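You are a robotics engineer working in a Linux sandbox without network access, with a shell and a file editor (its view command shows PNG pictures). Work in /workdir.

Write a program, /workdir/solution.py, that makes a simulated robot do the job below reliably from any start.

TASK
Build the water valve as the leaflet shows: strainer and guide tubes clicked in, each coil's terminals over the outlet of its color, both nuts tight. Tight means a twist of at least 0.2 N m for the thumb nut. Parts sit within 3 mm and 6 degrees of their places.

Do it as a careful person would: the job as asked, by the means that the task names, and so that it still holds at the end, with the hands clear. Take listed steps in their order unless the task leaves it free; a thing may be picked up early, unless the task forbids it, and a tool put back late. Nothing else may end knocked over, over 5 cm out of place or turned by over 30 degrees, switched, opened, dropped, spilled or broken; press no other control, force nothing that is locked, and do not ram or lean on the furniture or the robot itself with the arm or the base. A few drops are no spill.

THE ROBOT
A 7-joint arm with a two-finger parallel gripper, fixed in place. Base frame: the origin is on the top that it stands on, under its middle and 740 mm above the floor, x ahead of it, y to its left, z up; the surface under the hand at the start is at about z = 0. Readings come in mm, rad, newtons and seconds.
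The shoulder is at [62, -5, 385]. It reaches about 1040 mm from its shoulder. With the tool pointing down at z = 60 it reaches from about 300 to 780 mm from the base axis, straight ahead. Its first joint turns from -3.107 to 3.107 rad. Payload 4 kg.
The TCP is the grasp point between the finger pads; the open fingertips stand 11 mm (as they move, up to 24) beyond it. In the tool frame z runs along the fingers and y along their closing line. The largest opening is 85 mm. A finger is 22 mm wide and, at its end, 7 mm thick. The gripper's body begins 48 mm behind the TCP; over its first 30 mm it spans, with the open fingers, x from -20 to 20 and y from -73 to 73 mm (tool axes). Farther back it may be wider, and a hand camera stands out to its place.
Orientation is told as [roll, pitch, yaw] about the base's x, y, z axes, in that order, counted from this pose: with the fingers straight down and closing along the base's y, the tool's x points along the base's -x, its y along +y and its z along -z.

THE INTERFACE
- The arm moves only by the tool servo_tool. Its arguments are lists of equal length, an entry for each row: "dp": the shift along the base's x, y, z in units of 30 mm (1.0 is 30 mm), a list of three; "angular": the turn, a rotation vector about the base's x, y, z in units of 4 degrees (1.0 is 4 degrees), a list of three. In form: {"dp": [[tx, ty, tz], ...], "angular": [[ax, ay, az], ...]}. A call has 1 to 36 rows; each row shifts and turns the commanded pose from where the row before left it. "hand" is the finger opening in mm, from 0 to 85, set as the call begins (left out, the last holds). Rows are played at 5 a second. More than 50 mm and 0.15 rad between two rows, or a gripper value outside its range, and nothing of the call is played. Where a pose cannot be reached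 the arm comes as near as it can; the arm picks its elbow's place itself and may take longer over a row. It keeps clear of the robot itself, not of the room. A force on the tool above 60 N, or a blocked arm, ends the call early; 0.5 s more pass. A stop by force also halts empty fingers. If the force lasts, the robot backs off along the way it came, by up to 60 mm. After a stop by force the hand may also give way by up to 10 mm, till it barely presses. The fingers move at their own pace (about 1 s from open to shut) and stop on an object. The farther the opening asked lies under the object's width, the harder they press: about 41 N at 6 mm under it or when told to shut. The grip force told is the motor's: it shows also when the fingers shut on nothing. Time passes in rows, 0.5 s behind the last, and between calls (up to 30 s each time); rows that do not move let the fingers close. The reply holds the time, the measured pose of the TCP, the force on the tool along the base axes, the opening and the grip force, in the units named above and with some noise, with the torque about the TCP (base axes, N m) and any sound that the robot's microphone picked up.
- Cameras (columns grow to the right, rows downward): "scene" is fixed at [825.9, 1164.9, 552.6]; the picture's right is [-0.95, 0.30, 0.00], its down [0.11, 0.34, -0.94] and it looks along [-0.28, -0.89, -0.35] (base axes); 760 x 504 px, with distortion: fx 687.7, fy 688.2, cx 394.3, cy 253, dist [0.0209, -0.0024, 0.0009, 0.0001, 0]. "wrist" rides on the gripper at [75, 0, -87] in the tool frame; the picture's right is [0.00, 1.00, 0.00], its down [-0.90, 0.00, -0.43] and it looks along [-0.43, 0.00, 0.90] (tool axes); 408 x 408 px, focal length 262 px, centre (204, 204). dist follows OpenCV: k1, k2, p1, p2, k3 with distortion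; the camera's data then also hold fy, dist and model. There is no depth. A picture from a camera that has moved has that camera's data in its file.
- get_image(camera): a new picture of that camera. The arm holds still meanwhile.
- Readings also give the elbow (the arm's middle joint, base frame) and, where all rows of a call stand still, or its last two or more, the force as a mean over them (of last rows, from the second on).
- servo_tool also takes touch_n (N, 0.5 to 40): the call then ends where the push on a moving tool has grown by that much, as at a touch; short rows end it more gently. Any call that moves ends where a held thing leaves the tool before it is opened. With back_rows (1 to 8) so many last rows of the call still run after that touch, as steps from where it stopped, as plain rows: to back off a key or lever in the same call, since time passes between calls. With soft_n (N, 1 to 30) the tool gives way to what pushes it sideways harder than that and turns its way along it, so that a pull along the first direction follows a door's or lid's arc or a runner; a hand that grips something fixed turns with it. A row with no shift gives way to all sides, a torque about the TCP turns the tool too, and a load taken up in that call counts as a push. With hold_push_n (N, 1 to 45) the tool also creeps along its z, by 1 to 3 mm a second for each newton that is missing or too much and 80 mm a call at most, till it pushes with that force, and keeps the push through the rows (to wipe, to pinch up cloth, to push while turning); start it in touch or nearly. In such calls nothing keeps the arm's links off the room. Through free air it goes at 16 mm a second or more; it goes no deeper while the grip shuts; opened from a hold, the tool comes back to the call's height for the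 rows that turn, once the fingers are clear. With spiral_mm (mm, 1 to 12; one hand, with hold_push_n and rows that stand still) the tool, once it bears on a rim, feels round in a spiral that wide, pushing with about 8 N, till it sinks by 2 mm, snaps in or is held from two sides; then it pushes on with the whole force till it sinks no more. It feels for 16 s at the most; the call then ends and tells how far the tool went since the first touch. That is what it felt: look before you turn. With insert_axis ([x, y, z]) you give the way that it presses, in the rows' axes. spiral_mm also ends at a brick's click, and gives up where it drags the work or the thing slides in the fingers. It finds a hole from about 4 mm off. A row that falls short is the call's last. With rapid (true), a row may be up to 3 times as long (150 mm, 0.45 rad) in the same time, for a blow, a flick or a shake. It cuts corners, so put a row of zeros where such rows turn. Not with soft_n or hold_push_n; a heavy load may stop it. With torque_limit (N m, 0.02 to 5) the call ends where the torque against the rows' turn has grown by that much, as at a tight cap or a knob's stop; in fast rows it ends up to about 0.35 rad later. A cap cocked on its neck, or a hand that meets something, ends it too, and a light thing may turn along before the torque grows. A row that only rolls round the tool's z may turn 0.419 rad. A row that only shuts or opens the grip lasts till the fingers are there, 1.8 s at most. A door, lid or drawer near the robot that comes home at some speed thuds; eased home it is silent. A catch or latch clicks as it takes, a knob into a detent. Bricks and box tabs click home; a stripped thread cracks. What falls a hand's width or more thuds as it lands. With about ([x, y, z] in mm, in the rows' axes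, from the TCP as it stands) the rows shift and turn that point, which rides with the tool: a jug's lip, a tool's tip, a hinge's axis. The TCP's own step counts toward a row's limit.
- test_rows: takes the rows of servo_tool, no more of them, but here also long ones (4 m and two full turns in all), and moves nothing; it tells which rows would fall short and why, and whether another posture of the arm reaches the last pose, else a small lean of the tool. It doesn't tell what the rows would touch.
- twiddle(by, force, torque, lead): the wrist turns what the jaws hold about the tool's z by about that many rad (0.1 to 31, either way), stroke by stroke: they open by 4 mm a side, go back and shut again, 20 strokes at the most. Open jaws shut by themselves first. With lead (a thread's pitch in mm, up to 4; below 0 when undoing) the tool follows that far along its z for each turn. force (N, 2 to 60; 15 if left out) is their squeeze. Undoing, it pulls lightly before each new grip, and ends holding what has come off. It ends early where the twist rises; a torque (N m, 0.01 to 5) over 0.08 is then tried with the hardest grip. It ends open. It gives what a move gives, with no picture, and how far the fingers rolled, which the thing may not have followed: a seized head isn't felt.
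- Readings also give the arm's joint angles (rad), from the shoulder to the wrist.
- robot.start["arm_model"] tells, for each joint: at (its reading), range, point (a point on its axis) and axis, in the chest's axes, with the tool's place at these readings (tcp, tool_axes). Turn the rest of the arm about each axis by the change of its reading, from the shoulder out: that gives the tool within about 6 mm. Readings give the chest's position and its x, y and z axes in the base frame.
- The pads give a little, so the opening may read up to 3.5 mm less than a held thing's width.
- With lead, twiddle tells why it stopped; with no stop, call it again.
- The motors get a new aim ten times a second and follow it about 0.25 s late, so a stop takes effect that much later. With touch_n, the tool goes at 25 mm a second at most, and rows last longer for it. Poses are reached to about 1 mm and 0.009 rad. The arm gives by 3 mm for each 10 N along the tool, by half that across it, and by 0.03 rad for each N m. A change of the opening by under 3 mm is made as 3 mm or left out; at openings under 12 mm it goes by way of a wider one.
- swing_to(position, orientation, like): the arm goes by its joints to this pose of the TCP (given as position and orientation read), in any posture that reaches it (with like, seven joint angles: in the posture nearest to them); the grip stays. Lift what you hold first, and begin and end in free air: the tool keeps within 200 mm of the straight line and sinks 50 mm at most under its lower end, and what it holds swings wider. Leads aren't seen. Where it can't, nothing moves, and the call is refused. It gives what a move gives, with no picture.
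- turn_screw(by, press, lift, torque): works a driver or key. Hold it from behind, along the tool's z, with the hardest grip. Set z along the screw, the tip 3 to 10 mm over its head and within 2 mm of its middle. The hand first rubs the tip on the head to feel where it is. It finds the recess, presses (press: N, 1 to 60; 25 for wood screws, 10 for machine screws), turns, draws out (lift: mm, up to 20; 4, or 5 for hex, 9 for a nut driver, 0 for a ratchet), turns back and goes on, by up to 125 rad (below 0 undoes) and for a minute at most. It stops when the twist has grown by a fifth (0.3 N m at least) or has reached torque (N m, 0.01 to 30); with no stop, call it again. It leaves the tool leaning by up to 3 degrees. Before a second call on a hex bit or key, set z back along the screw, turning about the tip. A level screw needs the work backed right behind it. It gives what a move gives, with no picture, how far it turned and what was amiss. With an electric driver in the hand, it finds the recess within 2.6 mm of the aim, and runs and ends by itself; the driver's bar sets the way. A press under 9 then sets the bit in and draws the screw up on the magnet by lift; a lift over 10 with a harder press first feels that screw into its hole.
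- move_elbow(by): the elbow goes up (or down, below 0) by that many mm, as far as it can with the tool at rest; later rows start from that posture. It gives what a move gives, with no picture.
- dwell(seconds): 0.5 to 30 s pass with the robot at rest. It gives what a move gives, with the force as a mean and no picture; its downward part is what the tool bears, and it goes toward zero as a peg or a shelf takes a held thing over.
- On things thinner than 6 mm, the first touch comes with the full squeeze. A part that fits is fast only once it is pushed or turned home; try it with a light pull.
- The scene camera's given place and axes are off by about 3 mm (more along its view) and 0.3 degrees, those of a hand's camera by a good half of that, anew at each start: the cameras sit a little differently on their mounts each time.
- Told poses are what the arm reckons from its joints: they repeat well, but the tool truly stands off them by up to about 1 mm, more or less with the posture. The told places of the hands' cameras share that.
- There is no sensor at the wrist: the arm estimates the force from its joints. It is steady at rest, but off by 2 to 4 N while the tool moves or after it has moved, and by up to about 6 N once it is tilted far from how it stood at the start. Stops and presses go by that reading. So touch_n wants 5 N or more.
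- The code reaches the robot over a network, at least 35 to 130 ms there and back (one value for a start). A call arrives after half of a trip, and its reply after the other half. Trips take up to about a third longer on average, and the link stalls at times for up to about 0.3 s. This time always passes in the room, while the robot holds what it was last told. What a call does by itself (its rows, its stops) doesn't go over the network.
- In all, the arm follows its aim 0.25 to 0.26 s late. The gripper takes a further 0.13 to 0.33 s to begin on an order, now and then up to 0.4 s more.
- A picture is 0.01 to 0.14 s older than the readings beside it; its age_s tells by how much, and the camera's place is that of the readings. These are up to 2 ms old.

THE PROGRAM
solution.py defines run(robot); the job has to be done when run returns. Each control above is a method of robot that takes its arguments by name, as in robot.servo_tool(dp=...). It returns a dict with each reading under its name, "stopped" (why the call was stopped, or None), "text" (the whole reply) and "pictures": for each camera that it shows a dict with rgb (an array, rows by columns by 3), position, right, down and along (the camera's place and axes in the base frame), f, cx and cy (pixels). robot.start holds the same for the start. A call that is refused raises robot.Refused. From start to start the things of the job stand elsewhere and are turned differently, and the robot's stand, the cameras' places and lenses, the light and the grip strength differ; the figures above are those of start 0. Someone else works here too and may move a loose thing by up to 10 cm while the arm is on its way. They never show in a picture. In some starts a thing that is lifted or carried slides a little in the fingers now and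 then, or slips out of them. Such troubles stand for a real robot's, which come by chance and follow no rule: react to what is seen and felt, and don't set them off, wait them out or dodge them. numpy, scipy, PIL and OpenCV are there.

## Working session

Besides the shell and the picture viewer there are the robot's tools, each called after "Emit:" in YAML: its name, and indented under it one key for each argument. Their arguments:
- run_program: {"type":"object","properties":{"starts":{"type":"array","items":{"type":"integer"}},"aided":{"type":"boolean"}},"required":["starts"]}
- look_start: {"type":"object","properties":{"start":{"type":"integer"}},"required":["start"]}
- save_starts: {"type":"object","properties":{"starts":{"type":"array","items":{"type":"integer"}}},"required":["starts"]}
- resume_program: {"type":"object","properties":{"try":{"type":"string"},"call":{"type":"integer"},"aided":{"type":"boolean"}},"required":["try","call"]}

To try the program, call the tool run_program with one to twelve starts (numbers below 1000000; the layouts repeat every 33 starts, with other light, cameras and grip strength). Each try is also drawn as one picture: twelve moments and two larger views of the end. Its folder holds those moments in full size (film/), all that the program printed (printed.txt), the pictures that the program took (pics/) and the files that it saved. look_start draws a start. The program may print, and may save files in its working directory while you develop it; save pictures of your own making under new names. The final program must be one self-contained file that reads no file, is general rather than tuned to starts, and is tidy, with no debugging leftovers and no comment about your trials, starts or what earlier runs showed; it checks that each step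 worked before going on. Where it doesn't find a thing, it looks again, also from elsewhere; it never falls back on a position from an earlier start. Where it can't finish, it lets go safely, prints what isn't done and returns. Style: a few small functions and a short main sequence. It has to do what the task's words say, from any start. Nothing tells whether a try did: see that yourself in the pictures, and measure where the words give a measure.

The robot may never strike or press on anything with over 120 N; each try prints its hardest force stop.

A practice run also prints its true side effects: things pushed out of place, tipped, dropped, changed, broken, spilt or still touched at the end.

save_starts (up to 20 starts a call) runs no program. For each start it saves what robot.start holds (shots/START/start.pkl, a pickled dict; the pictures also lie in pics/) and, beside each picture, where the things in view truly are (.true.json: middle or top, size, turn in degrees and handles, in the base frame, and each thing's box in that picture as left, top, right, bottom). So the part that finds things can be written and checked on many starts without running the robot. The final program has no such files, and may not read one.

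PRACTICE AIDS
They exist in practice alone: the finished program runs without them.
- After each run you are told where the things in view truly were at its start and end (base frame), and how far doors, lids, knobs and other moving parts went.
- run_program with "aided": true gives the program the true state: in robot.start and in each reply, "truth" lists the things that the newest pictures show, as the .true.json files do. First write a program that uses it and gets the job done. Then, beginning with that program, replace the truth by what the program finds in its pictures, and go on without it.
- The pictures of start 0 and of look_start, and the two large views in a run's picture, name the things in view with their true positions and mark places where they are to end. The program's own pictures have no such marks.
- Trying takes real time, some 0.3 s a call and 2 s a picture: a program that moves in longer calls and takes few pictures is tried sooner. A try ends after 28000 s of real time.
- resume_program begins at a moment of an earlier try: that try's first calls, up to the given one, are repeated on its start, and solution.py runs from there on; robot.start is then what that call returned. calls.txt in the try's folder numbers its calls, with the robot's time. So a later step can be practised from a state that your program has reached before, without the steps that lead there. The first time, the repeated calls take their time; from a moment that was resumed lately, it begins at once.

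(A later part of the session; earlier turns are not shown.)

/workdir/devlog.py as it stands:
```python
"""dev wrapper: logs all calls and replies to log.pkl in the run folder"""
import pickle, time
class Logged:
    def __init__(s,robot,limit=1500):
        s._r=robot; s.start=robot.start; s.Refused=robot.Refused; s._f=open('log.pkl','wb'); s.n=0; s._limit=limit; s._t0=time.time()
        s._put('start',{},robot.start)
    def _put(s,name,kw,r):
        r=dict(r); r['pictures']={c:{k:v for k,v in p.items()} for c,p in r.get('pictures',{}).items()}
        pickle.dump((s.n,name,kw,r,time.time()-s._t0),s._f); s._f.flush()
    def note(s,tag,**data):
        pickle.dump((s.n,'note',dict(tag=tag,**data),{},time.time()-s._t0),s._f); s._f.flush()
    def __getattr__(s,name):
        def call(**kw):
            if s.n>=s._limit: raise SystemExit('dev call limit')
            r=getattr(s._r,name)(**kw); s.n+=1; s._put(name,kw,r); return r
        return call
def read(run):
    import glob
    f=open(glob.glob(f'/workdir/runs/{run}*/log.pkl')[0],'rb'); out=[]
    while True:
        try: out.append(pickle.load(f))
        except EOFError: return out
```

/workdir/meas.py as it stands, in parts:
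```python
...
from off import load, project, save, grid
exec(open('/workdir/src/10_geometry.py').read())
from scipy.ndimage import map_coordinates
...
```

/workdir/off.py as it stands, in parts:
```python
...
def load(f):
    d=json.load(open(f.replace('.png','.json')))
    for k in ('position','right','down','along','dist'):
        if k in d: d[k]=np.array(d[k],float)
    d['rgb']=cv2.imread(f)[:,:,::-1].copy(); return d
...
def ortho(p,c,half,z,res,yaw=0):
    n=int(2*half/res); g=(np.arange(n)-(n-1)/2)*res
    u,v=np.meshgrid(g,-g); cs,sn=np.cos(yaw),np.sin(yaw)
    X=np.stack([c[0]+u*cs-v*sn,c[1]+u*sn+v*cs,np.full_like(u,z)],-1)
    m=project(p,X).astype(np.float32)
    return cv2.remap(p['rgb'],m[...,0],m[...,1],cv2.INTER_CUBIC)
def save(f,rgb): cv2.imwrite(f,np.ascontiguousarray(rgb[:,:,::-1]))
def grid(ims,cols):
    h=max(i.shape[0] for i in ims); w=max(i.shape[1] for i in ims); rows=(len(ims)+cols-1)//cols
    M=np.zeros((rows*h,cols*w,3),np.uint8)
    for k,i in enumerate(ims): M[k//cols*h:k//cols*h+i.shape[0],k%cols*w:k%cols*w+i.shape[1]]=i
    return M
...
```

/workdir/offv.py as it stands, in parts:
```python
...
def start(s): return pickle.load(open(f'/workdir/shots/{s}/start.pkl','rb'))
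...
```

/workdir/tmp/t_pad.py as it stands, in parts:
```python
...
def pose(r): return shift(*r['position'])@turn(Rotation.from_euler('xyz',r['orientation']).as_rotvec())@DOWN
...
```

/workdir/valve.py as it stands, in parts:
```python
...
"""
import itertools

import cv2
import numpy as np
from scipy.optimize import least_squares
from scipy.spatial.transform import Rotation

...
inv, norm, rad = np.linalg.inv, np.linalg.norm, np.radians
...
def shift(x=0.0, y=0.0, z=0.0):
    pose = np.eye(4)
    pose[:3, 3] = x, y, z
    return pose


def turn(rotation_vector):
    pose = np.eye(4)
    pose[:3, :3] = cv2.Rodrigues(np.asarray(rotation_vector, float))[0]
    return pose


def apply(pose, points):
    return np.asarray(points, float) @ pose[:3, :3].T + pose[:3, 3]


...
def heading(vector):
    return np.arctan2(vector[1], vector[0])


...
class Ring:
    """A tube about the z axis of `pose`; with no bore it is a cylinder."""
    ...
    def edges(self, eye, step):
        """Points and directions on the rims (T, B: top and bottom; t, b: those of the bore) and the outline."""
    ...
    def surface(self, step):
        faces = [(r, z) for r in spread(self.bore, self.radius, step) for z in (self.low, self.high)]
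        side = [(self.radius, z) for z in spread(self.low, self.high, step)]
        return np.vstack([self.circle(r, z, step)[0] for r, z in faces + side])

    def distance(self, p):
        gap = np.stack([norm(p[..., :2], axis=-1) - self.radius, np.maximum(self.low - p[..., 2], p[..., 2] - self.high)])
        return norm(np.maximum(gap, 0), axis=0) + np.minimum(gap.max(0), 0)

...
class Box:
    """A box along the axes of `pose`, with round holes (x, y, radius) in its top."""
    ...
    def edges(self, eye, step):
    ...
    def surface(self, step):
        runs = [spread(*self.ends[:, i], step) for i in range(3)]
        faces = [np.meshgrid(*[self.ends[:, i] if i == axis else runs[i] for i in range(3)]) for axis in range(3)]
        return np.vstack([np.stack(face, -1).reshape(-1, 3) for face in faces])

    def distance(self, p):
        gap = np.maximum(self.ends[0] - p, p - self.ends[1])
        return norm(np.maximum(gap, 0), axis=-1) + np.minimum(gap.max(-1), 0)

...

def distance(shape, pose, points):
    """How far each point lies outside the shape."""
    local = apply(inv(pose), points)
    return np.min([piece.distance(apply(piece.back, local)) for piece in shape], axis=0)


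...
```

```bash
cd /workdir; cat tmp/t_hand.py; cat tmp/t_pad.py; cat off.py; ls runs/*; cat solution.py; cat shots/0/*scene*.true.json | head -60
```

```text
from valve import *
import off,devlog
DOWN=np.diag([-1.,1,-1,1])
def pose(r): return shift(*r['position'])@turn(Rotation.from_euler('xyz',r['orientation']).as_rotvec())@DOWN
L=devlog.read('007'); ims=[];W=[]
for n,name,kw,r,t in L:
    if 'position' in r: T=pose(r); w=r['width']
    if name=='get_image' and kw['camera']=='scene':
        v=View(r['pictures']['scene']); e=apply(inv(T),v.eye); ax=1 if abs(e[0])>abs(e[1]) else 0
        u,z=np.meshgrid(np.arange(-130,130,.5),np.arange(-330,40,.5)); P=np.zeros(u.shape+(3,)); P[...,ax]=u; P[...,2]=z
        im=sample(v.rgb,v.project(apply(T,P))); im=(255*(im/255)**.55).astype(np.uint8)
        for k in range(-120,130,20): cv2.line(im,(2*(k+130),0),(2*(k+130),739),(0,255,255) if k else (255,0,0),1) if k%40==0 else None; cv2.putText(im,str(k),(2*(k+130),735),0,.35,(0,0,255))
        for k in range(-320,40,40): cv2.line(im,(0,2*(k+330)),(519,2*(k+330)),(0,255,255),1); cv2.putText(im,str(k),(0,2*(k+330)),0,.35,(0,0,255))
        ims.append(im); print(e.round(),w)
    if name=='get_image' and kw['camera']=='wrist':
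        W.append(cv2.resize((255*(r['pictures']['wrist']['rgb'][200:]/255)**.55).astype(np.uint8),(520,265),interpolation=cv2.INTER_CUBIC))
off.save('tmp/a.png',np.vstack([off.grid(ims,3),off.grid(W,3)]))
# pinv prediction
M=L[0][3]['arm_model']; chest=np.array(L[0][3]['chest position'])
pts=np.array(M['point'])+chest; axs=unit(np.array(M['axis'])); at=np.array(M['at']); T0=shift(*np.array(M['tcp'])+chest); T0[:3,:3]=Rotation.from_matrix(np.array(M['tool_axes']).T).as_matrix()
def fk(q):
    T=np.eye(4); P=[];A=[]
    for p,a,d in zip(pts,axs,q-at):
        P.append(apply(T,p));A.append(T[:3,:3]@a); T=T@shift(*p)@turn(a*d)@shift(*-p)
    return T@T0,np.array(P),np.array(A)
def follow(q,path,Wt):
    for G in path:
        for k in range(3):
            T,P,A=fk(q); J=np.vstack([np.cross(A,T[:3,3]-P).T/300,A.T]); e=np.r_[(G[:3,3]-T[:3,3])/300,rotation_between(T,G)]
            q=q+Wt*(J.T@np.linalg.solve((J*Wt)@J.T+1e-4*np.eye(6),e))
    return q
prev=None
for n,name,kw,r,t in L:
    if name=='servo_tool' and len(kw['dp'])>8 and 'touch_n' not in kw:
        q=np.array(prev['joint angles']); T=fk(q)[0]; path=[]
        for d,a in zip(kw['dp'],kw['angular']):
            T=shift(*T[:3,3]+30*np.array(d))@turn(np.array(a)*rad(4))@shift(*-T[:3,3])@T; path.append(T)
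        print(len(path),'%.1fs'%(r['time']-prev['time']),'fk err %.1f'%norm(fk(np.array(r['joint angles']))[0][:3,3]-r['position']),'moved',(np.array(r['joint angles'])-q).round(2),'err',(follow(q,path,np.ones(7))-r['joint angles']).round(2))
    if 'joint angles' in r: prev=r
print(fk(np.zeros(7))[1].round(),fk(np.zeros(7))[2].round(2),fk(np.zeros(7))[0].round(2))
from offv import *
import devlog
def pose(r): return shift(*r['position'])@turn(Rotation.from_euler('xyz',r['orientation']).as_rotvec())@DOWN
MOUNT=None
out=[];ims=[]
def padfit(pic,r,sl):
    v=View(pic); T=pose(r); v.pose=inv(T)@v.pose   # tool frame
    sh=fingers(r['width'])[:2]; oth=[(fingers(r['width'])[4:],np.eye(4))]
    P=refine(sh,np.eye(4),[v],sl,others=oth,reaches=(9,6,4,3,2,1.5))
    return v,sh,P
for s in range(33):
    r=start(s); v,sh,P=padfit(r['pictures']['wrist'],r,slack(3,3,3,.3,.3,.4))
    e=np.r_[P[:3,3],np.degrees(rotation_between(np.eye(4),P))]; out.append(e)
    print(s,r['width'],e.round(2),v.pose[:3,3].round(1),edge_scores(sh,P,np.zeros((1,3)),v)[0].round(2))
    if s in(0,2,5,8): ims.append(overlay(v,[(sh,P)],zoom=4,gamma=.5)[900:1450])
print(np.mean(out,0).round(2),np.std(out,0).round(2))
for n,name,kw,r,t in devlog.read('007'):
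    if 'position' in r: last=r
    if name=='get_image' and kw['camera']=='wrist':
        v,sh,P=padfit(r['pictures']['wrist'],last,slack(3,3,3,.3,.3,.4)); print(last['width'],P[:3,3].round(2))
off.save('tmp/a.png',np.vstack(ims[:2]))
"""offline helpers"""
import json, cv2, numpy as np, glob, pickle
def load(f):
    d=json.load(open(f.replace('.png','.json')))
    for k in ('position','right','down','along','dist'):
        if k in d: d[k]=np.array(d[k],float)
    d['rgb']=cv2.imread(f)[:,:,::-1].copy(); return d
def axes(p): return np.array([p['right'],p['down'],p['along']])
def K(p): return np.array([[p['f'],0,p['cx']],[0,p.get('fy',p['f']),p['cy']],[0,0,1.]])
def project(p,X):
    X=np.asarray(X,float); c=(X-p['position'])@axes(p).T
    x=c[...,0]/c[...,2]; y=c[...,1]/c[...,2]
    if 'dist' in p:
        k1,k2,p1,p2,k3=p['dist']; r=x*x+y*y; g=1+k1*r+k2*r*r+k3*r**3
        x,y=x*g+2*p1*x*y+p2*(r+2*x*x),y*g+p1*(r+2*y*y)+2*p2*x*y
    return np.stack([p['f']*x+p['cx'],p.get('fy',p['f'])*y+p['cy']],-1)
def ray(p,uv):
    n=cv2.undistortPoints(np.array(uv,float).reshape(-1,1,2),K(p),p.get('dist',np.zeros(5))).reshape(-1,2)
    return np.c_[n,np.ones(len(n))]@axes(p)
def onz(p,uv,z):
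    r=ray(p,uv); return p['position']+r*((z-p['position'][2])/r[:,2])[:,None]
def ortho(p,c,half,z,res,yaw=0):
    n=int(2*half/res); g=(np.arange(n)-(n-1)/2)*res
    u,v=np.meshgrid(g,-g); cs,sn=np.cos(yaw),np.sin(yaw)
    X=np.stack([c[0]+u*cs-v*sn,c[1]+u*sn+v*cs,np.full_like(u,z)],-1)
    m=project(p,X).astype(np.float32)
    return cv2.remap(p['rgb'],m[...,0],m[...,1],cv2.INTER_CUBIC)
def save(f,rgb): cv2.imwrite(f,np.ascontiguousarray(rgb[:,:,::-1]))
def grid(ims,cols):
    h=max(i.shape[0] for i in ims); w=max(i.shape[1] for i in ims); rows=(len(ims)+cols-1)//cols
    M=np.zeros((rows*h,cols*w,3),np.uint8)
    for k,i in enumerate(ims): M[k//cols*h:k//cols*h+i.shape[0],k%cols*w:k%cols*w+i.shape[1]]=i
    return M
def truth(s):
    A={}
    for c in('scene','wrist'):
        for t in json.load(open(f'/workdir/shots/{s}/pics/000_{c}.true.json'))['things']: A[(t['name'],tuple(t['centre']))]=t
    return list(A.values())
runs/002_start1:
pics

runs/004_start14:
calls.txt
film
film.png
pics
printed.txt
solution.py

runs/005_start0:
calls.txt
film
film.png
pics
printed.txt
solution.py

runs/006_start1:
calls.txt
film
film.png
pics
printed.txt
solution.py

runs/007_start1:
calls.txt
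film
film.png
log.pkl
pics
printed.txt
solution.py
import sys; sys.path.insert(0,'/workdir')
from valve import *
from devlog import Logged
DOWN=np.diag([-1.,1,-1,1])
def azim(p): return np.arctan2(p[1],p[0]-60)
def make(p,spin,lean=(0,0)):
    return shift(*p)@turn(Z*azim(p))@turn([lean[0],lean[1],0])@turn(Z*(np.pi+spin))@DOWN
def split(T):
    M=turn(-Z*azim(T[:3,3]))@T; z=M[:3,2]; ax=np.cross(-Z,z); lean=unit(ax)*np.arccos(np.clip(-z[2],-1,1))
    N=turn(-lean)@M@DOWN
    return T[:3,3],wrap(heading(N[:,0])-np.pi),lean[:2]
class Arm:
    def __init__(s,r): s.r=r; s.last=r.start
    @property
    def T(s):
        return shift(*s.last['position'])@turn(Rotation.from_euler('xyz',s.last['orientation']).as_rotvec())@DOWN
    def call(s,n,**kw): s.last=getattr(s.r,n)(**kw); return s.last
    def rows(s,path,**kw):
        P=[s.T]+path
        return s.call('servo_tool',dp=[((b[:3,3]-a[:3,3])/30).tolist() for a,b in zip(P,P[1:])],angular=[(rotation_between(a,b)/rad(4)).tolist() for a,b in zip(P,P[1:])],**kw)
    def go(s,T,step=42,hold=0,**kw):
        (p0,s0,l0),(p1,s1,l1)=split(s.T),split(T)
        if abs(s.last['joint angles'][6]-s0)>3.5: s0+=2*np.pi*np.sign(s.last['joint angles'][6])
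        n=int(max(1,np.ceil(norm(p1-p0)/step),np.ceil((abs(s1-s0+azim(p1)-azim(p0))+norm(l1-l0))/0.12)))
        path=[make(p0+(p1-p0)*t,s0+(s1-s0)*t,l0+(l1-l0)*t) for t in np.arange(1,n+1)/n]+[T]*hold
        for k in range(0,len(path),36): s.rows(path[k:k+36],**kw)
        s.err=np.r_[s.T[:3,3]-T[:3,3],np.degrees(rotation_between(T,s.T))]
    def show(s,tag=''):
        l=s.last
        print(tag,'t',l['time'],'p',l['position'],'err',s.err.round(2),'F',l['ft_force'],'w',l['width'],l['finger_force'],'q',l['joint angles'],'spin %.2f'%split(s.T)[1],l['stopped'] or '','REACH' if 'out of reach' in l['text'] else '')
def run(robot):
    robot=Logged(robot,150); a=Arm(robot)
    sc=robot.start['pictures']['scene']
    P=np.array([430,380,130.])
    d=P-sc['position']; yaw=np.arctan2(d[1],d[0])
    T=shift(*P)@turn(Z*yaw)@DOWN
    a.go(shift(z=170)@T); a.show()
    a.go(T); a.show('first')
    a.go(T); a.show('again')
    a.go(T); a.show('again')
    a.call('dwell',seconds=1); a.show('dwell')
    for w in (85,45,25,10,0):
        a.call('servo_tool',dp=[[0,0,0]],angular=[[0,0,0]],hand=w); a.show('w%d'%w)
        if w in (85,25): robot.get_image(camera='scene')
        robot.get_image(camera='wrist')
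    T=T@turn(Z*np.pi/2)
    a.go(T,hand=25); a.show(); robot.get_image(camera='scene')
    for w in (85,60,40,25,12):
        a.go(shift(z=-100)@T,hand=w,hold=3); a.show('above')
        a.go(shift(z=-130)@T,step=1.5,touch_n=5); a.show('touch%d'%w)
        if w==85: print(a.last['text'])
        a.call('dwell',seconds=0.5); a.show('dwell')
    a.go(T)
    for k in range(4):
        a.call('servo_tool',dp=[[0.01,0,0]],angular=[[0,0,0]]); a.show('+0.3')
    print(robot.test_rows(dp=[[5,0,0],[10,0,0],[-15,0,0]],angular=[[0,0,0]]*3))
    print(robot.test_rows(dp=[[0,0,0]]*6,angular=[[0,0,-15]]*6))
    print(robot.test_rows(dp=[[1,0,0]],angular=[[0,0,0]]))
    print(robot.test_rows(dp=[[-5,-10,0],[-4,-2,-2]],angular=[[0,0,0]]*2))
    rng=np.random.default_rng(0)
    for k in range(14):
        az=rng.uniform(0.2,1.4); r=rng.uniform(350,620); l=rng.uniform(-.55,.55,2)*(k%2)
        T=make([60+r*np.cos(az),r*np.sin(az),150],rng.uniform(-2.6,2.6),l); a.go(T); a.show('rnd %s'%l.round(2))
    a.call('move_elbow',by=200); a.show('elbow')
    print(time.time()-robot._t0)
import timecat: 'shots/0/*scene*.true.json': No such file or directory
```

View /workdir/start0/pics/000_scene.png

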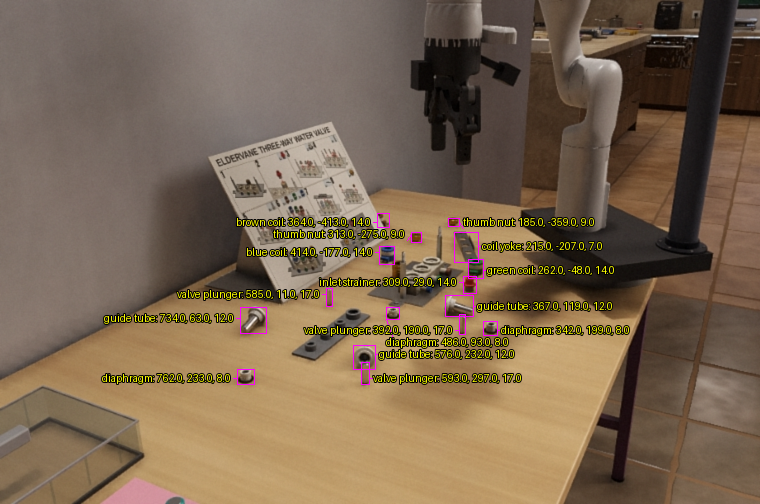

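View /workdir/start0/pics/000_wrist.png

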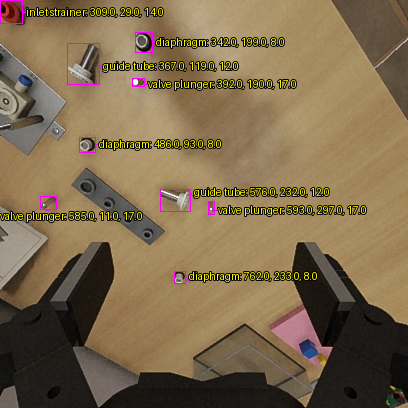

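```bash
cd /workdir; python - <<'E'
import pickle,numpy as np,json,glob
np.set_printoptions(suppress=True,linewidth=160)
for s in (0,5,9):
    r=pickle.load(open(f'shots/{s}/start.pkl','rb'))
    M=r['arm_model']; print({k:np.array(v).round(2).tolist() if k!='note' and not isinstance(v,str) else v for k,v in M.items()}); print(r['chest position'],r['position'],r['orientation'],r['joint angles'])
print(list(r))
names={}
for s in range(33):
    for c in('scene','wrist'):
        for t in json.load(open(f'shots/{s}/pics/000_{c}.true.json'))['things']: names.setdefault(t['name'],[]).append(t)
for k,v in names.items(): print(k,len(v),v[0])
E
cat tmp/t_lay.py; cat runs/005_start0/solution.py | head -40; head -c 1500 runs/005_start0/printed.txt
```

```text
from valve import *
import off,pickle
V=pickle.load(open('tmp/V.pkl','rb'))
res=1.0; W,H=1500,900
acc=np.zeros((H,W,3)); cnt=np.zeros((H,W,1))+1e-6
g=np.stack(np.meshgrid(np.arange(W)-850.,500.-np.arange(H)),-1); G=np.dstack([g,0*g[...,:1]])
for s in range(33):
    v=View(pickle.load(open(f'shots/{s}/start.pkl','rb'))['pictures']['scene'])
    px=v.project(apply(V[s],G)); acc+=sample(v.rgb,px); cnt+=sample(v.free,px)[...,None]
im=np.clip(acc/cnt*1.3,0,255).astype(np.uint8)
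col={'diaphragm':(0,0,0),'valve plunger':(255,0,255),'guide tube':(255,255,255),'inlet strainer':(255,0,0),'thumb nut':(255,255,0),'blue coil':(0,0,255),'green coil':(0,160,0),'brown coil':(110,50,0),'coil yoke':(0,255,255)}
for s in range(33):
    B=inv(V[s]); b=B[:3,3]; cv2.circle(im,(int(b[0]+850),int(500-b[1])),4,(90,90,90),1)
    for t in off.truth(s):
        p=apply(B,t['centre']); a=rad(t['yaw'])-heading(V[s][:,0]); q=(int(p[0]+850),int(500-p[1]))
        if t['name'] not in col: print(s,t['name'],p.round(),np.degrees(wrap(a)).round(1)); continue
        cv2.circle(im,q,4,col[t['name']],-1)
        if t['name']=='coil yoke':
            d=np.array([np.cos(a),-np.sin(a)])*98; cv2.line(im,tuple((q-d).astype(int)),tuple((q+d).astype(int)),col[t['name']],1)
        if t['tilt']:
            a-=np.pi/2; d=np.array([np.cos(a),-np.sin(a)])*20; cv2.line(im,q,tuple((q+d).astype(int)),col[t['name']],2)
for x in range(-800,700,100): cv2.putText(im,str(x),(x+850,890),0,.45,(0,255,0),1); cv2.line(im,(x+850,870),(x+850,900),(0,255,0))
for y in range(-300,500,100): cv2.putText(im,str(y),(0,500-y),0,.45,(0,255,0),1); cv2.line(im,(0,500-y),(30,500-y),(0,255,0))
off.save('tmp/a.png',im)
import sys; sys.path.insert(0,'/workdir')
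from devlib import *
def view(a,t,az,el,dist,tag):
    # camera sits at azimuth az (deg) from target, elevation el
    az,el=np.radians(az),np.radians(el)
    d=np.array([np.cos(az)*np.cos(el),np.sin(az)*np.cos(el),np.sin(el)])
    eye=np.array(t,float)+d*dist
    right=np.array([np.sin(az),-np.cos(az),0])
    # fingers on the picture's lower side; choose them to be above/beyond the target
    p,R=cam_pose(eye,t,right)
    print(tag,np.round(p),np.round(ori_of(R),2))
    if np.linalg.norm(p-a.p)>60:
        a.move([a.p[0],a.p[1],max(a.p[2],170)]); a.move([p[0],p[1],max(p[2],170)],R)
    a.move(p,R); a.show()
    r=a.r.get_image(camera='wrist'); print(r['text'][:100])
def run(robot):
    a=Arm(robot)
    t0=time.time()
    V=[400,-62,30]
    for az,el,dist in [(136,90,260),(136,90,200),(136,60,200),(136,35,200),(136,15,220),(180,45,200),(226,45,220),(226,90,220),(91,45,200)]:
        view(a,V,az,el,dist,'valve')
    for name,t in [('tube',[576,232,12]),('dia',[486,93,8]),('pl',[593,297,17]),('str',[309,29,14]),('yoke',[215,-207,7]),('nut',[313,-275,9]),('coil',[414,-177,14])]:
        az=np.degrees(np.arctan2(t[1],t[0]))+180
        if name=='tube': az=163
        if name=='dia': az=140
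        if name=='str': az=140
        if name=='yoke': az=165
        if name=='coil': az=180
        for el,dist in [(90,165),(50,120),(20,120)]:
            if name=='coil' and el<50: continue
            view(a,t,az,el,dist,name)
    print(time.time()-t0)
valve [422. -83. 179.] [-0.    0.45 -0.77]
 t 4.7 p [421.6, -82.3, 179.4] o [0.0, 0.447, -0.764] F [1.0, -0.3, 2.4] M [-0.43, 0.05, -0.15] w 85.1 0.1 q [-0.454, 0.749, -0.136, 1.681, -0.098, 1.127, 2.772] stop None
taken
valve [422. -83. 119.] [-0.    0.45 -0.77]
 t 7.2 p [421.4, -82.3, 119.6] o [0.0, 0.448, -0.764] F [0.9, -2.3, 0.7] M [0.1, 0.1, -0.16] w 85.1 0.0 q [-0.457, 0.864, -0.141, 1.698, -0.086, 0.998, 2.78] stop None
taken
valve [387. -49. 122.] [ 0.   -0.08 -0.77]
 t 8.8 p [387.4, -49.0, 122.1] o [0.002, -0.078, -0.773] F [0.7, -0.9, -1.2] M [0.11, 0.12, -0.01] w 85.1 0.0 q [-0.051, 0.586, 0.075, 2.306, 0.028, 0.188, 2.454] stop None
taken
valve [360. -23. 106.] [ 0.   -0.51 -0.77]
 t 10.0 p [372.0, -35.6, 112.8] o [-0.003, -0.316, -0.766] F [1.2, -1.0, 0.3] M [0.25, 0.22, -0.02] w 85.1 0.2 q [0.386, 0.661, 0.356, 2.529, -0.14, -0.22, 2.391] stop None
taken
valve [330.   6.  87.] [-0.   -0.86 -0.77]
 t 13.6 p [370.8, -29.4, 169.5] o [-0.015, -0.372, -0.77] F [0.7, -1.5, 1.3] M [0.24, 0.02, 0.06] w 85.1 0.0 q [0.717, 0.496, 0.672, 2.525, -0.148, -0.003, 2.377] stop None
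taken
valve [358. -62. 114.] [ 0.   -0.34 -0.  ]
 t 16.0 p [372.3, -31.5, 168.9] o [-0.021, -0.367, -0.716] F [0.7, -2.0, 0.1] M [0.38, -0.06, -0.06] w 85.1 0.0 q [0.668, 0.485, 0.637, 2.531, -0.11, -0.026, 2.409] stop None
taken
valve [ 361. -102.  129.] [ 0.   -0.34  0.8 ]
 t 18.4 p [374.2, -34.2, 169.7] o [-0.024, -0.36, -0.651] F [0.9, -0.7, -0.5] M [0.13, 0.12, -0.17] w 85.1 0.1 q [0.607, 0.469Traceback (most recent call last):
  File "<stdin>", line 5, in <module>
numpy._core._exceptions._UFuncOutputCastingError: Cannot cast ufunc 'multiply' output from dtype('float64') to dtype('bool') with casting rule 'same_kind'
```

```bash
cd /workdir; python - <<'E'
import pickle,numpy as np,json,glob
np.set_printoptions(suppress=True,linewidth=160)
for s in (0,5):
    r=pickle.load(open(f'shots/{s}/start.pkl','rb'))
    M=r['arm_model']; print(M); print(r['chest position'],r['position'],r['orientation'],r['joint angles'])
print(list(r))
names={}
for s in range(33):
    for c in('scene','wrist'):
        for t in json.load(open(f'shots/{s}/pics/000_{c}.true.json'))['things']: names.setdefault(t['name'],[]).append(t)
for k,v in names.items(): print(k,len(v),v[0])
E
python tmp/t_lay.py
```

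```text
{'at': [0.39898, 0.5133, -0.34453, 1.40988, 0.17645, 1.24669, 2.38203], 'range': [[-3.05433, 3.05433], [-2.19911, 2.19911], [-3.05433, 3.05433], [0.03491, 2.53073], [-3.05433, 3.05433], [-2.04204, 2.04204], [-3.05433, 3.05433]], 'point': [[60.0, 0.0, -128.3], [62.1, -5.0, 0.0], [159.8, 29.3, 183.3], [250.9, 74.2, 367.6], [390.4, 215.0, 302.7], [463.3, 284.2, 269.2], [463.4, 284.4, 101.7]], 'axis': [[0.0, 0.0, 1.0], [-0.3885, 0.9215, 0.0], [-0.4525, -0.1908, -0.8711], [-0.6367, 0.7531, 0.1658], [-0.6888, -0.6521, 0.3166], [-0.6877, 0.726, -0.0006], [-0.0018, -0.0009, 1.0]], 'slides': [False, False, False, False, False, False, False], 'tcp': [463.7, 284.6, -40.3], 'tool_axes': [[-1.0, 0.0013, -0.0018], [0.0013, 1.0, 0.0009], [0.0018, 0.0009, -1.0]]}
[0.0, -0.1, 384.7] [463.5, 284.3, 344.5] [0.002, -0.002, -0.002] [0.4, 0.513, -0.344, 1.41, 0.176, 1.246, 2.382]
{'at': [0.4119, 0.55449, 0.79762, 1.50325, -0.40788, 1.25629, -2.70299], 'range': [[-3.05433, 3.05433], [-2.19911, 2.19911], [-3.05433, 3.05433], [0.03491, 2.53073], [-3.05433, 3.05433], [-2.04204, 2.04204], [-3.05433, 3.05433]], 'point': [[60.0, 0.0, -128.3], [62.2, -4.9, 0.0], [166.2, 33.6, 178.9], [269.5, 83.5, 355.4], [450.8, 5.2, 288.4], [542.1, -37.4, 255.7], [542.2, -37.1, 88.2]], 'axis': [[0.0, 0.0, 1.0], [-0.4003, 0.9164, 0.0], [-0.4825, -0.2108, -0.8502], [0.278, 0.8836, -0.3768], [-0.8613, 0.403, 0.3095], [0.424, 0.9057, 0.0004], [0.0, -0.0005, 1.0]], 'slides': [False, False, False, False, False, False, False], 'tcp': [542.2, -37.0, -53.8], 'tool_axes': [[-1.0, -0.0008, 0.0], [-0.0008, 1.0, 0.0005], [0.0, 0.0005, -1.0]]}
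[-0.0, -0.1, 384.8] [542.1, -36.8, 331.0] [0.0, 0.0, 0.002] [0.412, 0.555, 0.798, 1.503, -0.408, 1.257, -2.704]
['stopped', 'text', 'time', 'position', 'orientation', 'ft_force', 'moment', 'width', 'finger_force', 'joint angles', 'elbow', 'chest position', 'chest axes', 'pictures', 'arm_model']
diaphragm 198 {'name': 'diaphragm', 'centre': [486.0, 93.0, 8.0], 'size': [24.0, 24.0, 15.0], 'yaw': -96.0, 'tilt': 0, 'foot_top_z': [0.0, 15.0], 'box': [386, 307, 399, 319]}
valve plunger 198 {'name': 'valve plunger', 'centre': [392.0, 190.0, 17.0], 'size': [10.0, 10.0, 34.0], 'yaw': -34.0, 'tilt': 0, 'foot_top_z': [0.0, 34.0], 'box': [459, 314, 465, 334]}
blue coil 64 {'name': 'blue coil', 'centre': [414.0, -177.0, 14.0], 'size': [30.0, 37.0, 28.0], 'yaw': 140.0, 'tilt': 0, 'foot_top_z': [0.0, 28.0], 'box': [379, 246, 394, 264]}
green coil 62 {'name': 'green coil', 'centre': [262.0, -48.0, 14.0], 'size': [30.0, 37.0, 28.0], 'yaw': 143.0, 'tilt': 0, 'foot_top_z': [0.0, 28.0], 'box': [468, 259, 483, 278]}
brown coil 66 {'name': 'brown coil', 'centre': [364.0, -413.0, 14.0], 'size': [30.0, 37.0, 28.0], 'yaw': -120.0, 'tilt': 0, 'foot_top_z': [0.0, 28.0], 'box': [377, 213, 389, 227]}
coil yoke 66 {'name': 'coil yoke', 'centre': [215.0, -207.0, 7.0], 'size': [196.0, 30.0, 14.0], 'yaw': 75.0, 'tilt': 0, 'foot_top_z': [0.0, 14.0], 'box': [454, 232, 478, 262]}
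guide tube 198 {'name': 'guide tube', 'centre': [367.0, 119.0, 12.0], 'size': [35.0, 33.0, 50.0], 'yaw': -122.0, 'tilt': 103, 'foot_top_z': [-9.0, 34.0], 'box': [445, 295, 473, 316]}
thumb nut 130 {'name': 'thumb nut', 'centre': [313.0, -275.0, 9.0], 'size': [25.0, 24.0, 17.0], 'yaw': -61.0, 'tilt': 0, 'foot_top_z': [0.0, 17.0], 'box': [411, 232, 421, 242]}
inlet strainer 66 {'name': 'inlet strainer', 'centre': [309.0, 29.0, 14.0], 'size': [26.0, 25.0, 28.0], 'yaw': -166.0, 'tilt': 0, 'foot_top_z': [0.0, 28.0], 'box': [463, 276, 476, 293]}
leaflet 2 {'name': 'leaflet', 'centre': [247.0, -523.0, 133.0], 'size': [420.0, 193.0, 265.0], 'yaw': -177.0, 'tilt': 0, 'foot_top_z': [0.0, 265.0], 'box': [242, 140, 426, 324]}
plunger holder 4 {'name': 'plunger holder', 'centre': [542.0, 78.0, 8.0], 'size': [180.0, 45.0, 16.0], 'yaw': -137.0, 'tilt': 0, 'foot_top_z': [0.0, 16.0], 'box': [191, 333, 316, 402]}
14 leaflet [ -6. 270. 133.] 3.1
21 plunger holder [-302.   30.    8.] -1.5
32 plunger holder [-270.   36.    8.] -0.2
```

View /workdir/tmp/a.png

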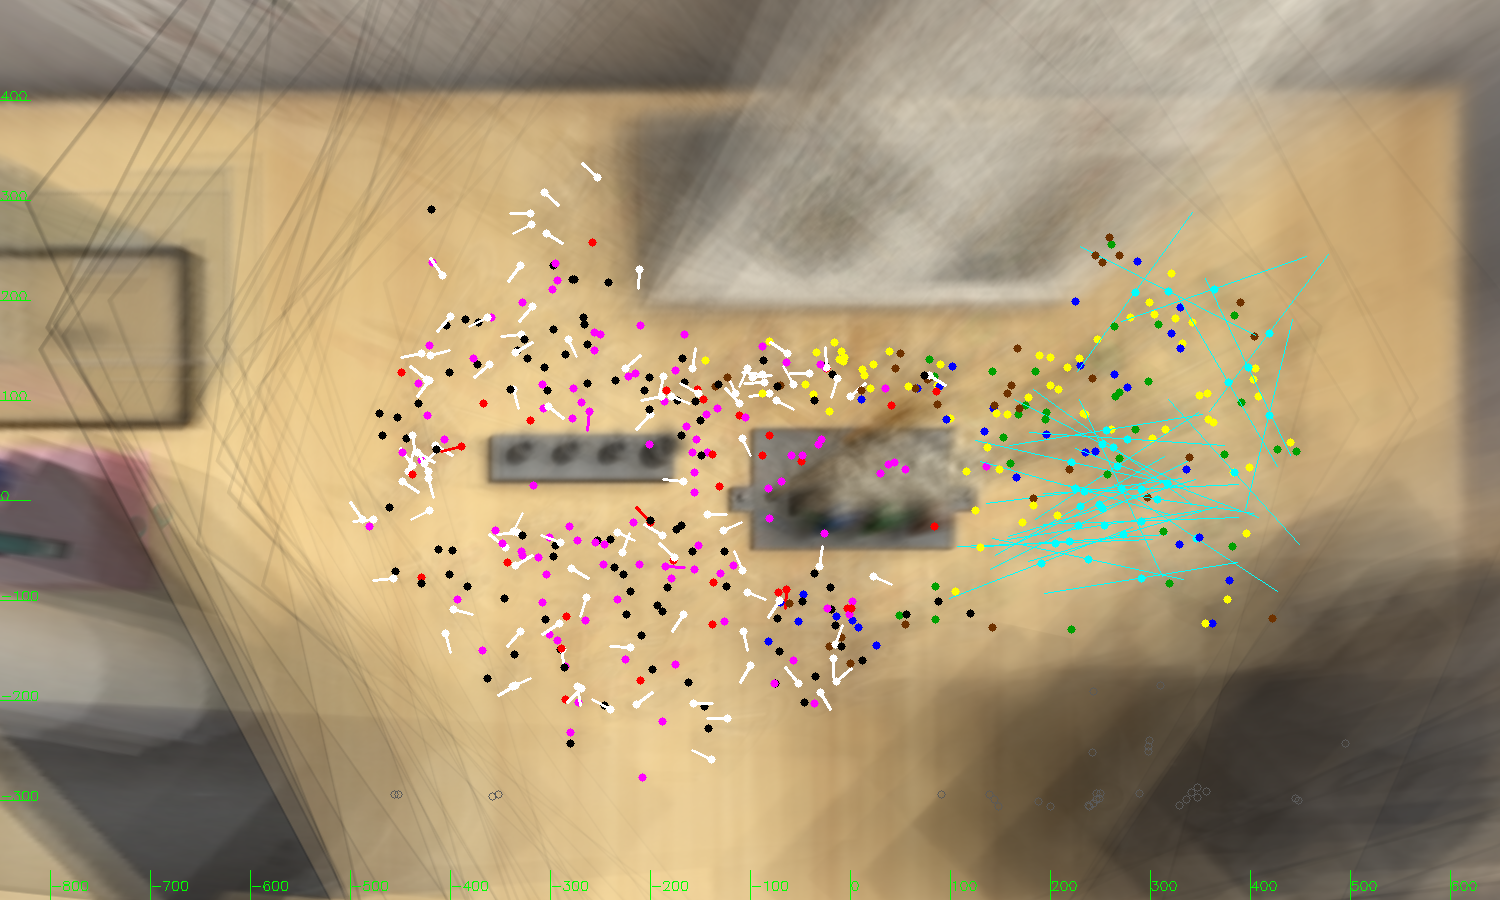

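```bash
cd /workdir; mkdir -p old; cp -r src old/src1; cp valve.py old/valve1.py
python - <<'E'
s=open('src/10_geometry.py').read()
s=s[:s.index('def distance(shape, pose, points):')]
s=s.replace("import itertools\n\nimport cv2\nimport numpy as np\nfrom scipy.optimize import least_squares\n","import copy\nimport functools\nimport itertools\n\nimport cv2\nimport numpy as np\n")
s+='''class Shape:
    """A rigid body of rings and boxes. Its methods work in its own frame."""

    def __init__(self, *pieces, grain=3.0):
        self.pieces = pieces
        self.skin = np.vstack([apply(piece.pose, points) for piece in pieces
                               for points in [piece.surface(grain)] + [edge[0] for edge in piece.edges(0 * Z, grain)]])
        low, high = self.skin.min(0) - 1, self.skin.max(0) + 1
        self.bounds, self.middle, self.size = Box(*zip(low, high)), (low + high) / 2, norm(high - low) / 2

    def gap(self, points):
        """How far the nearest of the points lies outside."""
        rough = self.bounds.distance(points)
        if rough.min() > 30:
            return rough.min()
        return min(piece.distance(apply(piece.back, points[rough <= 30])).min() for piece in self.pieces)

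    def hides(self, eye, points):
        hidden = self.bounds.hides(eye, points)
        if hidden.any():
            both = np.vstack([eye, points[hidden]])
            local = [apply(piece.back, both) for piece in self.pieces]
            hidden[hidden] = np.any([piece.hides(p[0], p[1:]) for piece, p in zip(self.pieces, local)], axis=0)
        return hidden

    def outline(self, eye, step):
        """Points and directions of the edges that the eye sees."""
        found = [(apply(piece.pose, points), directions @ piece.pose[:3, :3].T)
                 for piece in self.pieces for points, directions in piece.edges(apply(piece.back, eye), step)]
        points, directions = (np.vstack(column) for column in zip(*found))
        seen = ~self.hides(eye, points)
        return points[seen], directions[seen]


class Thing:
    """A shape at a pose in the base frame."""

    def __init__(self, kind, pose):
        self.kind, self.shape, self.pose = kind, SHAPES[kind], pose

    @property
    def middle(self):
        return apply(self.pose, self.shape.middle)

    @property
    def skin(self):
        return apply(self.pose, self.shape.skin)

    def hides(self, eye, points):
        back = inv(self.pose)
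        return self.shape.hides(apply(back, eye), apply(back, points))


def clearance(points, things, enough=30.0):
    """How far the points keep from the things and from the table, up to `enough`."""
    least = min(enough, points[:, 2].min() + 4)
    for thing in things:
        offsets = points - thing.middle
        near = np.einsum("ij,ij->i", offsets, offsets) < (thing.shape.size + enough) ** 2
        if near.any():
            least = min(least, thing.shape.gap(apply(inv(thing.pose), points[near])))
    return least
'''
open('src/10_geometry.py','w').write(s)
E
cat > src/15_models.py <<'E'


# ---------------------------------------------------------------- the things

# The valve's frame lies on the table under the middle seat: x runs along the seats, y towards the inlet.
SEATS = {"blue": -46.0, "green": 0.0, "brown": 46.0}
STUDS = (-84.0, 84.0)
INLET = (0.0, 52.0)
SOCKETS = (-66.0, -22.0, 22.0, 66.0)


def valve_shape():
    pieces = [Box((-99.5, 99.5), (-49.5, 69.5), (0, 3)), Box((-67.7, 67.7), (-19.7, 19.7), (3, 28)),
              Ring(14, 3, 34, "brass", 9.5, shift(*INLET), "Tt"),
              Ring(7.5, -40, -19, None, 0, shift(0, 0, 15) @ turn(X * rad(90)), "")]
    for colour, x in SEATS.items():
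        outlet = shift(x, 0, 15) @ turn(X * rad(90))
        pieces += [Ring(17.6, 28, 35, None, 12.4, shift(x)), Ring(4.4, 28, 30, None, 0, shift(x), "T"),
                   Ring(7, 19, 35, None, 0, outlet, ""), Ring(8.1, 35, 41, colour, 0, outlet)]
    for x in STUDS:
        pieces += [Ring(5.5, 3, 76, None, 0, shift(x), "T"), Ring(2.9, 76, 96, None, 0, shift(x), ""),
                   Box(sorted(np.sign(x) * np.array([99.5, 122])), (-11.7, 11.7), (0, 3))]
    return Shape(*pieces)


def coil_shape(colour):
    """The terminals point along -y."""
    return Shape(Ring(14.6, 0, 14.7, colour, 7.7, rims="Bb"), Ring(15, 14.7, 23.3, None, 7.7, rims="B"),
                 Ring(14.9, 23.3, 27.5, colour, 7.7), Box((-9, 9), (-22.2, -11), (1.5, 11.7), colour),
                 Box((-7.8, -1.2), (-30.3, -22.2), (6, 7)), Box((1.2, 7.8), (-30.3, -22.2), (6, 7)))


# A part's frame lies under its axis, with z up as it sits in the valve.
SHAPES = {
    "strainer": Shape(Ring(8.5, 0, 14, None, rims="B"), Ring(12.8, 14, 17, "red"), Ring(8.2, 17, 28, "red", 4.7)),
    "diaphragm": Shape(Ring(12, 0, 2, "black"), Ring(7.8, 2, 15, "white", 5.5)),
    "plunger": Shape(Ring(4.75, 0, 1.5, "black", rims="B"), Ring(4.75, 1.5, 32), Ring(3.3, 32, 34, "white", rims="T")),
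    "tube": Shape(Ring(11.7, 0, 3.8, "white", 8.5, rims="Bb"), Ring(17, 3.8, 7.5, "white", 8.5, rims="TB"),
                  Ring(11.5, 7.5, 16, "white", rims="T"), Ring(7.2, 16, 49.5)),
    **{colour + " coil": coil_shape(colour) for colour in SEATS},
    "yoke": Shape(Box((-98, 98), (-14.7, 14.7), (0, 2.5), "white",
                      holes=[(x, 0, 8.4) for x in SEATS.values()] + [(x, 0, 3.8) for x in STUDS]),
                  Box((-40, 40), (-14.7, -13), (2.5, 14)), Box((-40, 40), (13, 14.7), (2.5, 14))),
    "nut": Shape(Ring(6, 0, 6.2, "brass", 3.3, rims="Bb"), Ring(12.1, 6.2, 17.2, "brass", 3.3)),
    "valve": valve_shape(),
    "holder": Shape(Box((-90, 90), (-22.5, 22.5), (0, 4)), *[Ring(9, 4, 16, None, 5.5, shift(x)) for x in SOCKETS]),
    "leaflet": Shape(Box((-210, 210), (0, 297), (-3, 0), "white", turn(X * rad(62))), grain=20),
    "wall": Shape(Box((-1500, 1500), (0, 500), (0, 1000)), grain=250),
    "stand": Shape(Box((-330, 118), (-140, 140), (0, 110)), grain=50),
}

DOWN = np.diag([-1.0, 1, -1, 1])
HAND = Shape(Box((-20, 20), (-42, 42), (-100, -47)), Ring(39, -190, -97), Ring(50, -350, -190),
             Box((-58, -35), (-16, 16), (-118, -79)), Box((35, 78), (-48, 48), (-166, -134)),
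             Box((60, 95), (-16, 16), (-119, -81)), Box((35, 60), (-6, 6), (-128, -104)), grain=12)


def fingertip(width):
    """How far beyond the TCP the fingers end at this opening."""
    return np.sqrt(57 ** 2 - (width / 2 - 6) ** 2) - 32.8


@functools.cache
def fingers(width):
    """The pads and the links behind them, in the tool's frame."""
    tip, pad = fingertip(width), width / 2
    spans = [(11, pad, pad + 6.5, tip - 37.5, tip), (11, pad + 6.5, pad + 14, tip - 40, tip - 6),
             (14, pad + 1, pad + 19, tip - 58, tip - 35), (14, pad + 1, pad + 33, tip - 62, tip - 43),
             (20, pad * 0.6, pad + 16, tip - 75, tip - 53), (14, 30, 62 + pad / 4, -96, tip - 60)]
    return Shape(*[Box((-x, x), sorted((side * inner, side * outer)), (back, front))
                   for x, inner, outer, back, front in spans for side in (-1, 1)], grain=6)


def hand_skin(width):
    return np.vstack([fingers(round(width)).skin, HAND.skin])
E
python - <<'E'
import sys; sys.path.insert(0,'/workdir/old')
import glob,pickle,json,numpy as np,cv2,off
from valve1 import *
V=pickle.load(open('/workdir/tmp/V.pkl','rb'))
# holder and leaflet close-ups
ims=[]
for s in (21,32,16,0):
    p=off.load(f'/workdir/shots/{s}/pics/000_wrist.png')
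    c=apply(V[s],[-270,40,0]); yaw=heading(V[s][:,0])
    ims.append(off.ortho(p,c,130,4,0.5,yaw)[150:370])
    p=off.load(f'/workdir/shots/{s}/pics/000_scene.png')
    ims.append(off.ortho(p,c,130,4,0.5,yaw)[150:370])
off.save('/workdir/tmp/a.png',off.grid(ims,2))
E
```

```text
(no output)
```

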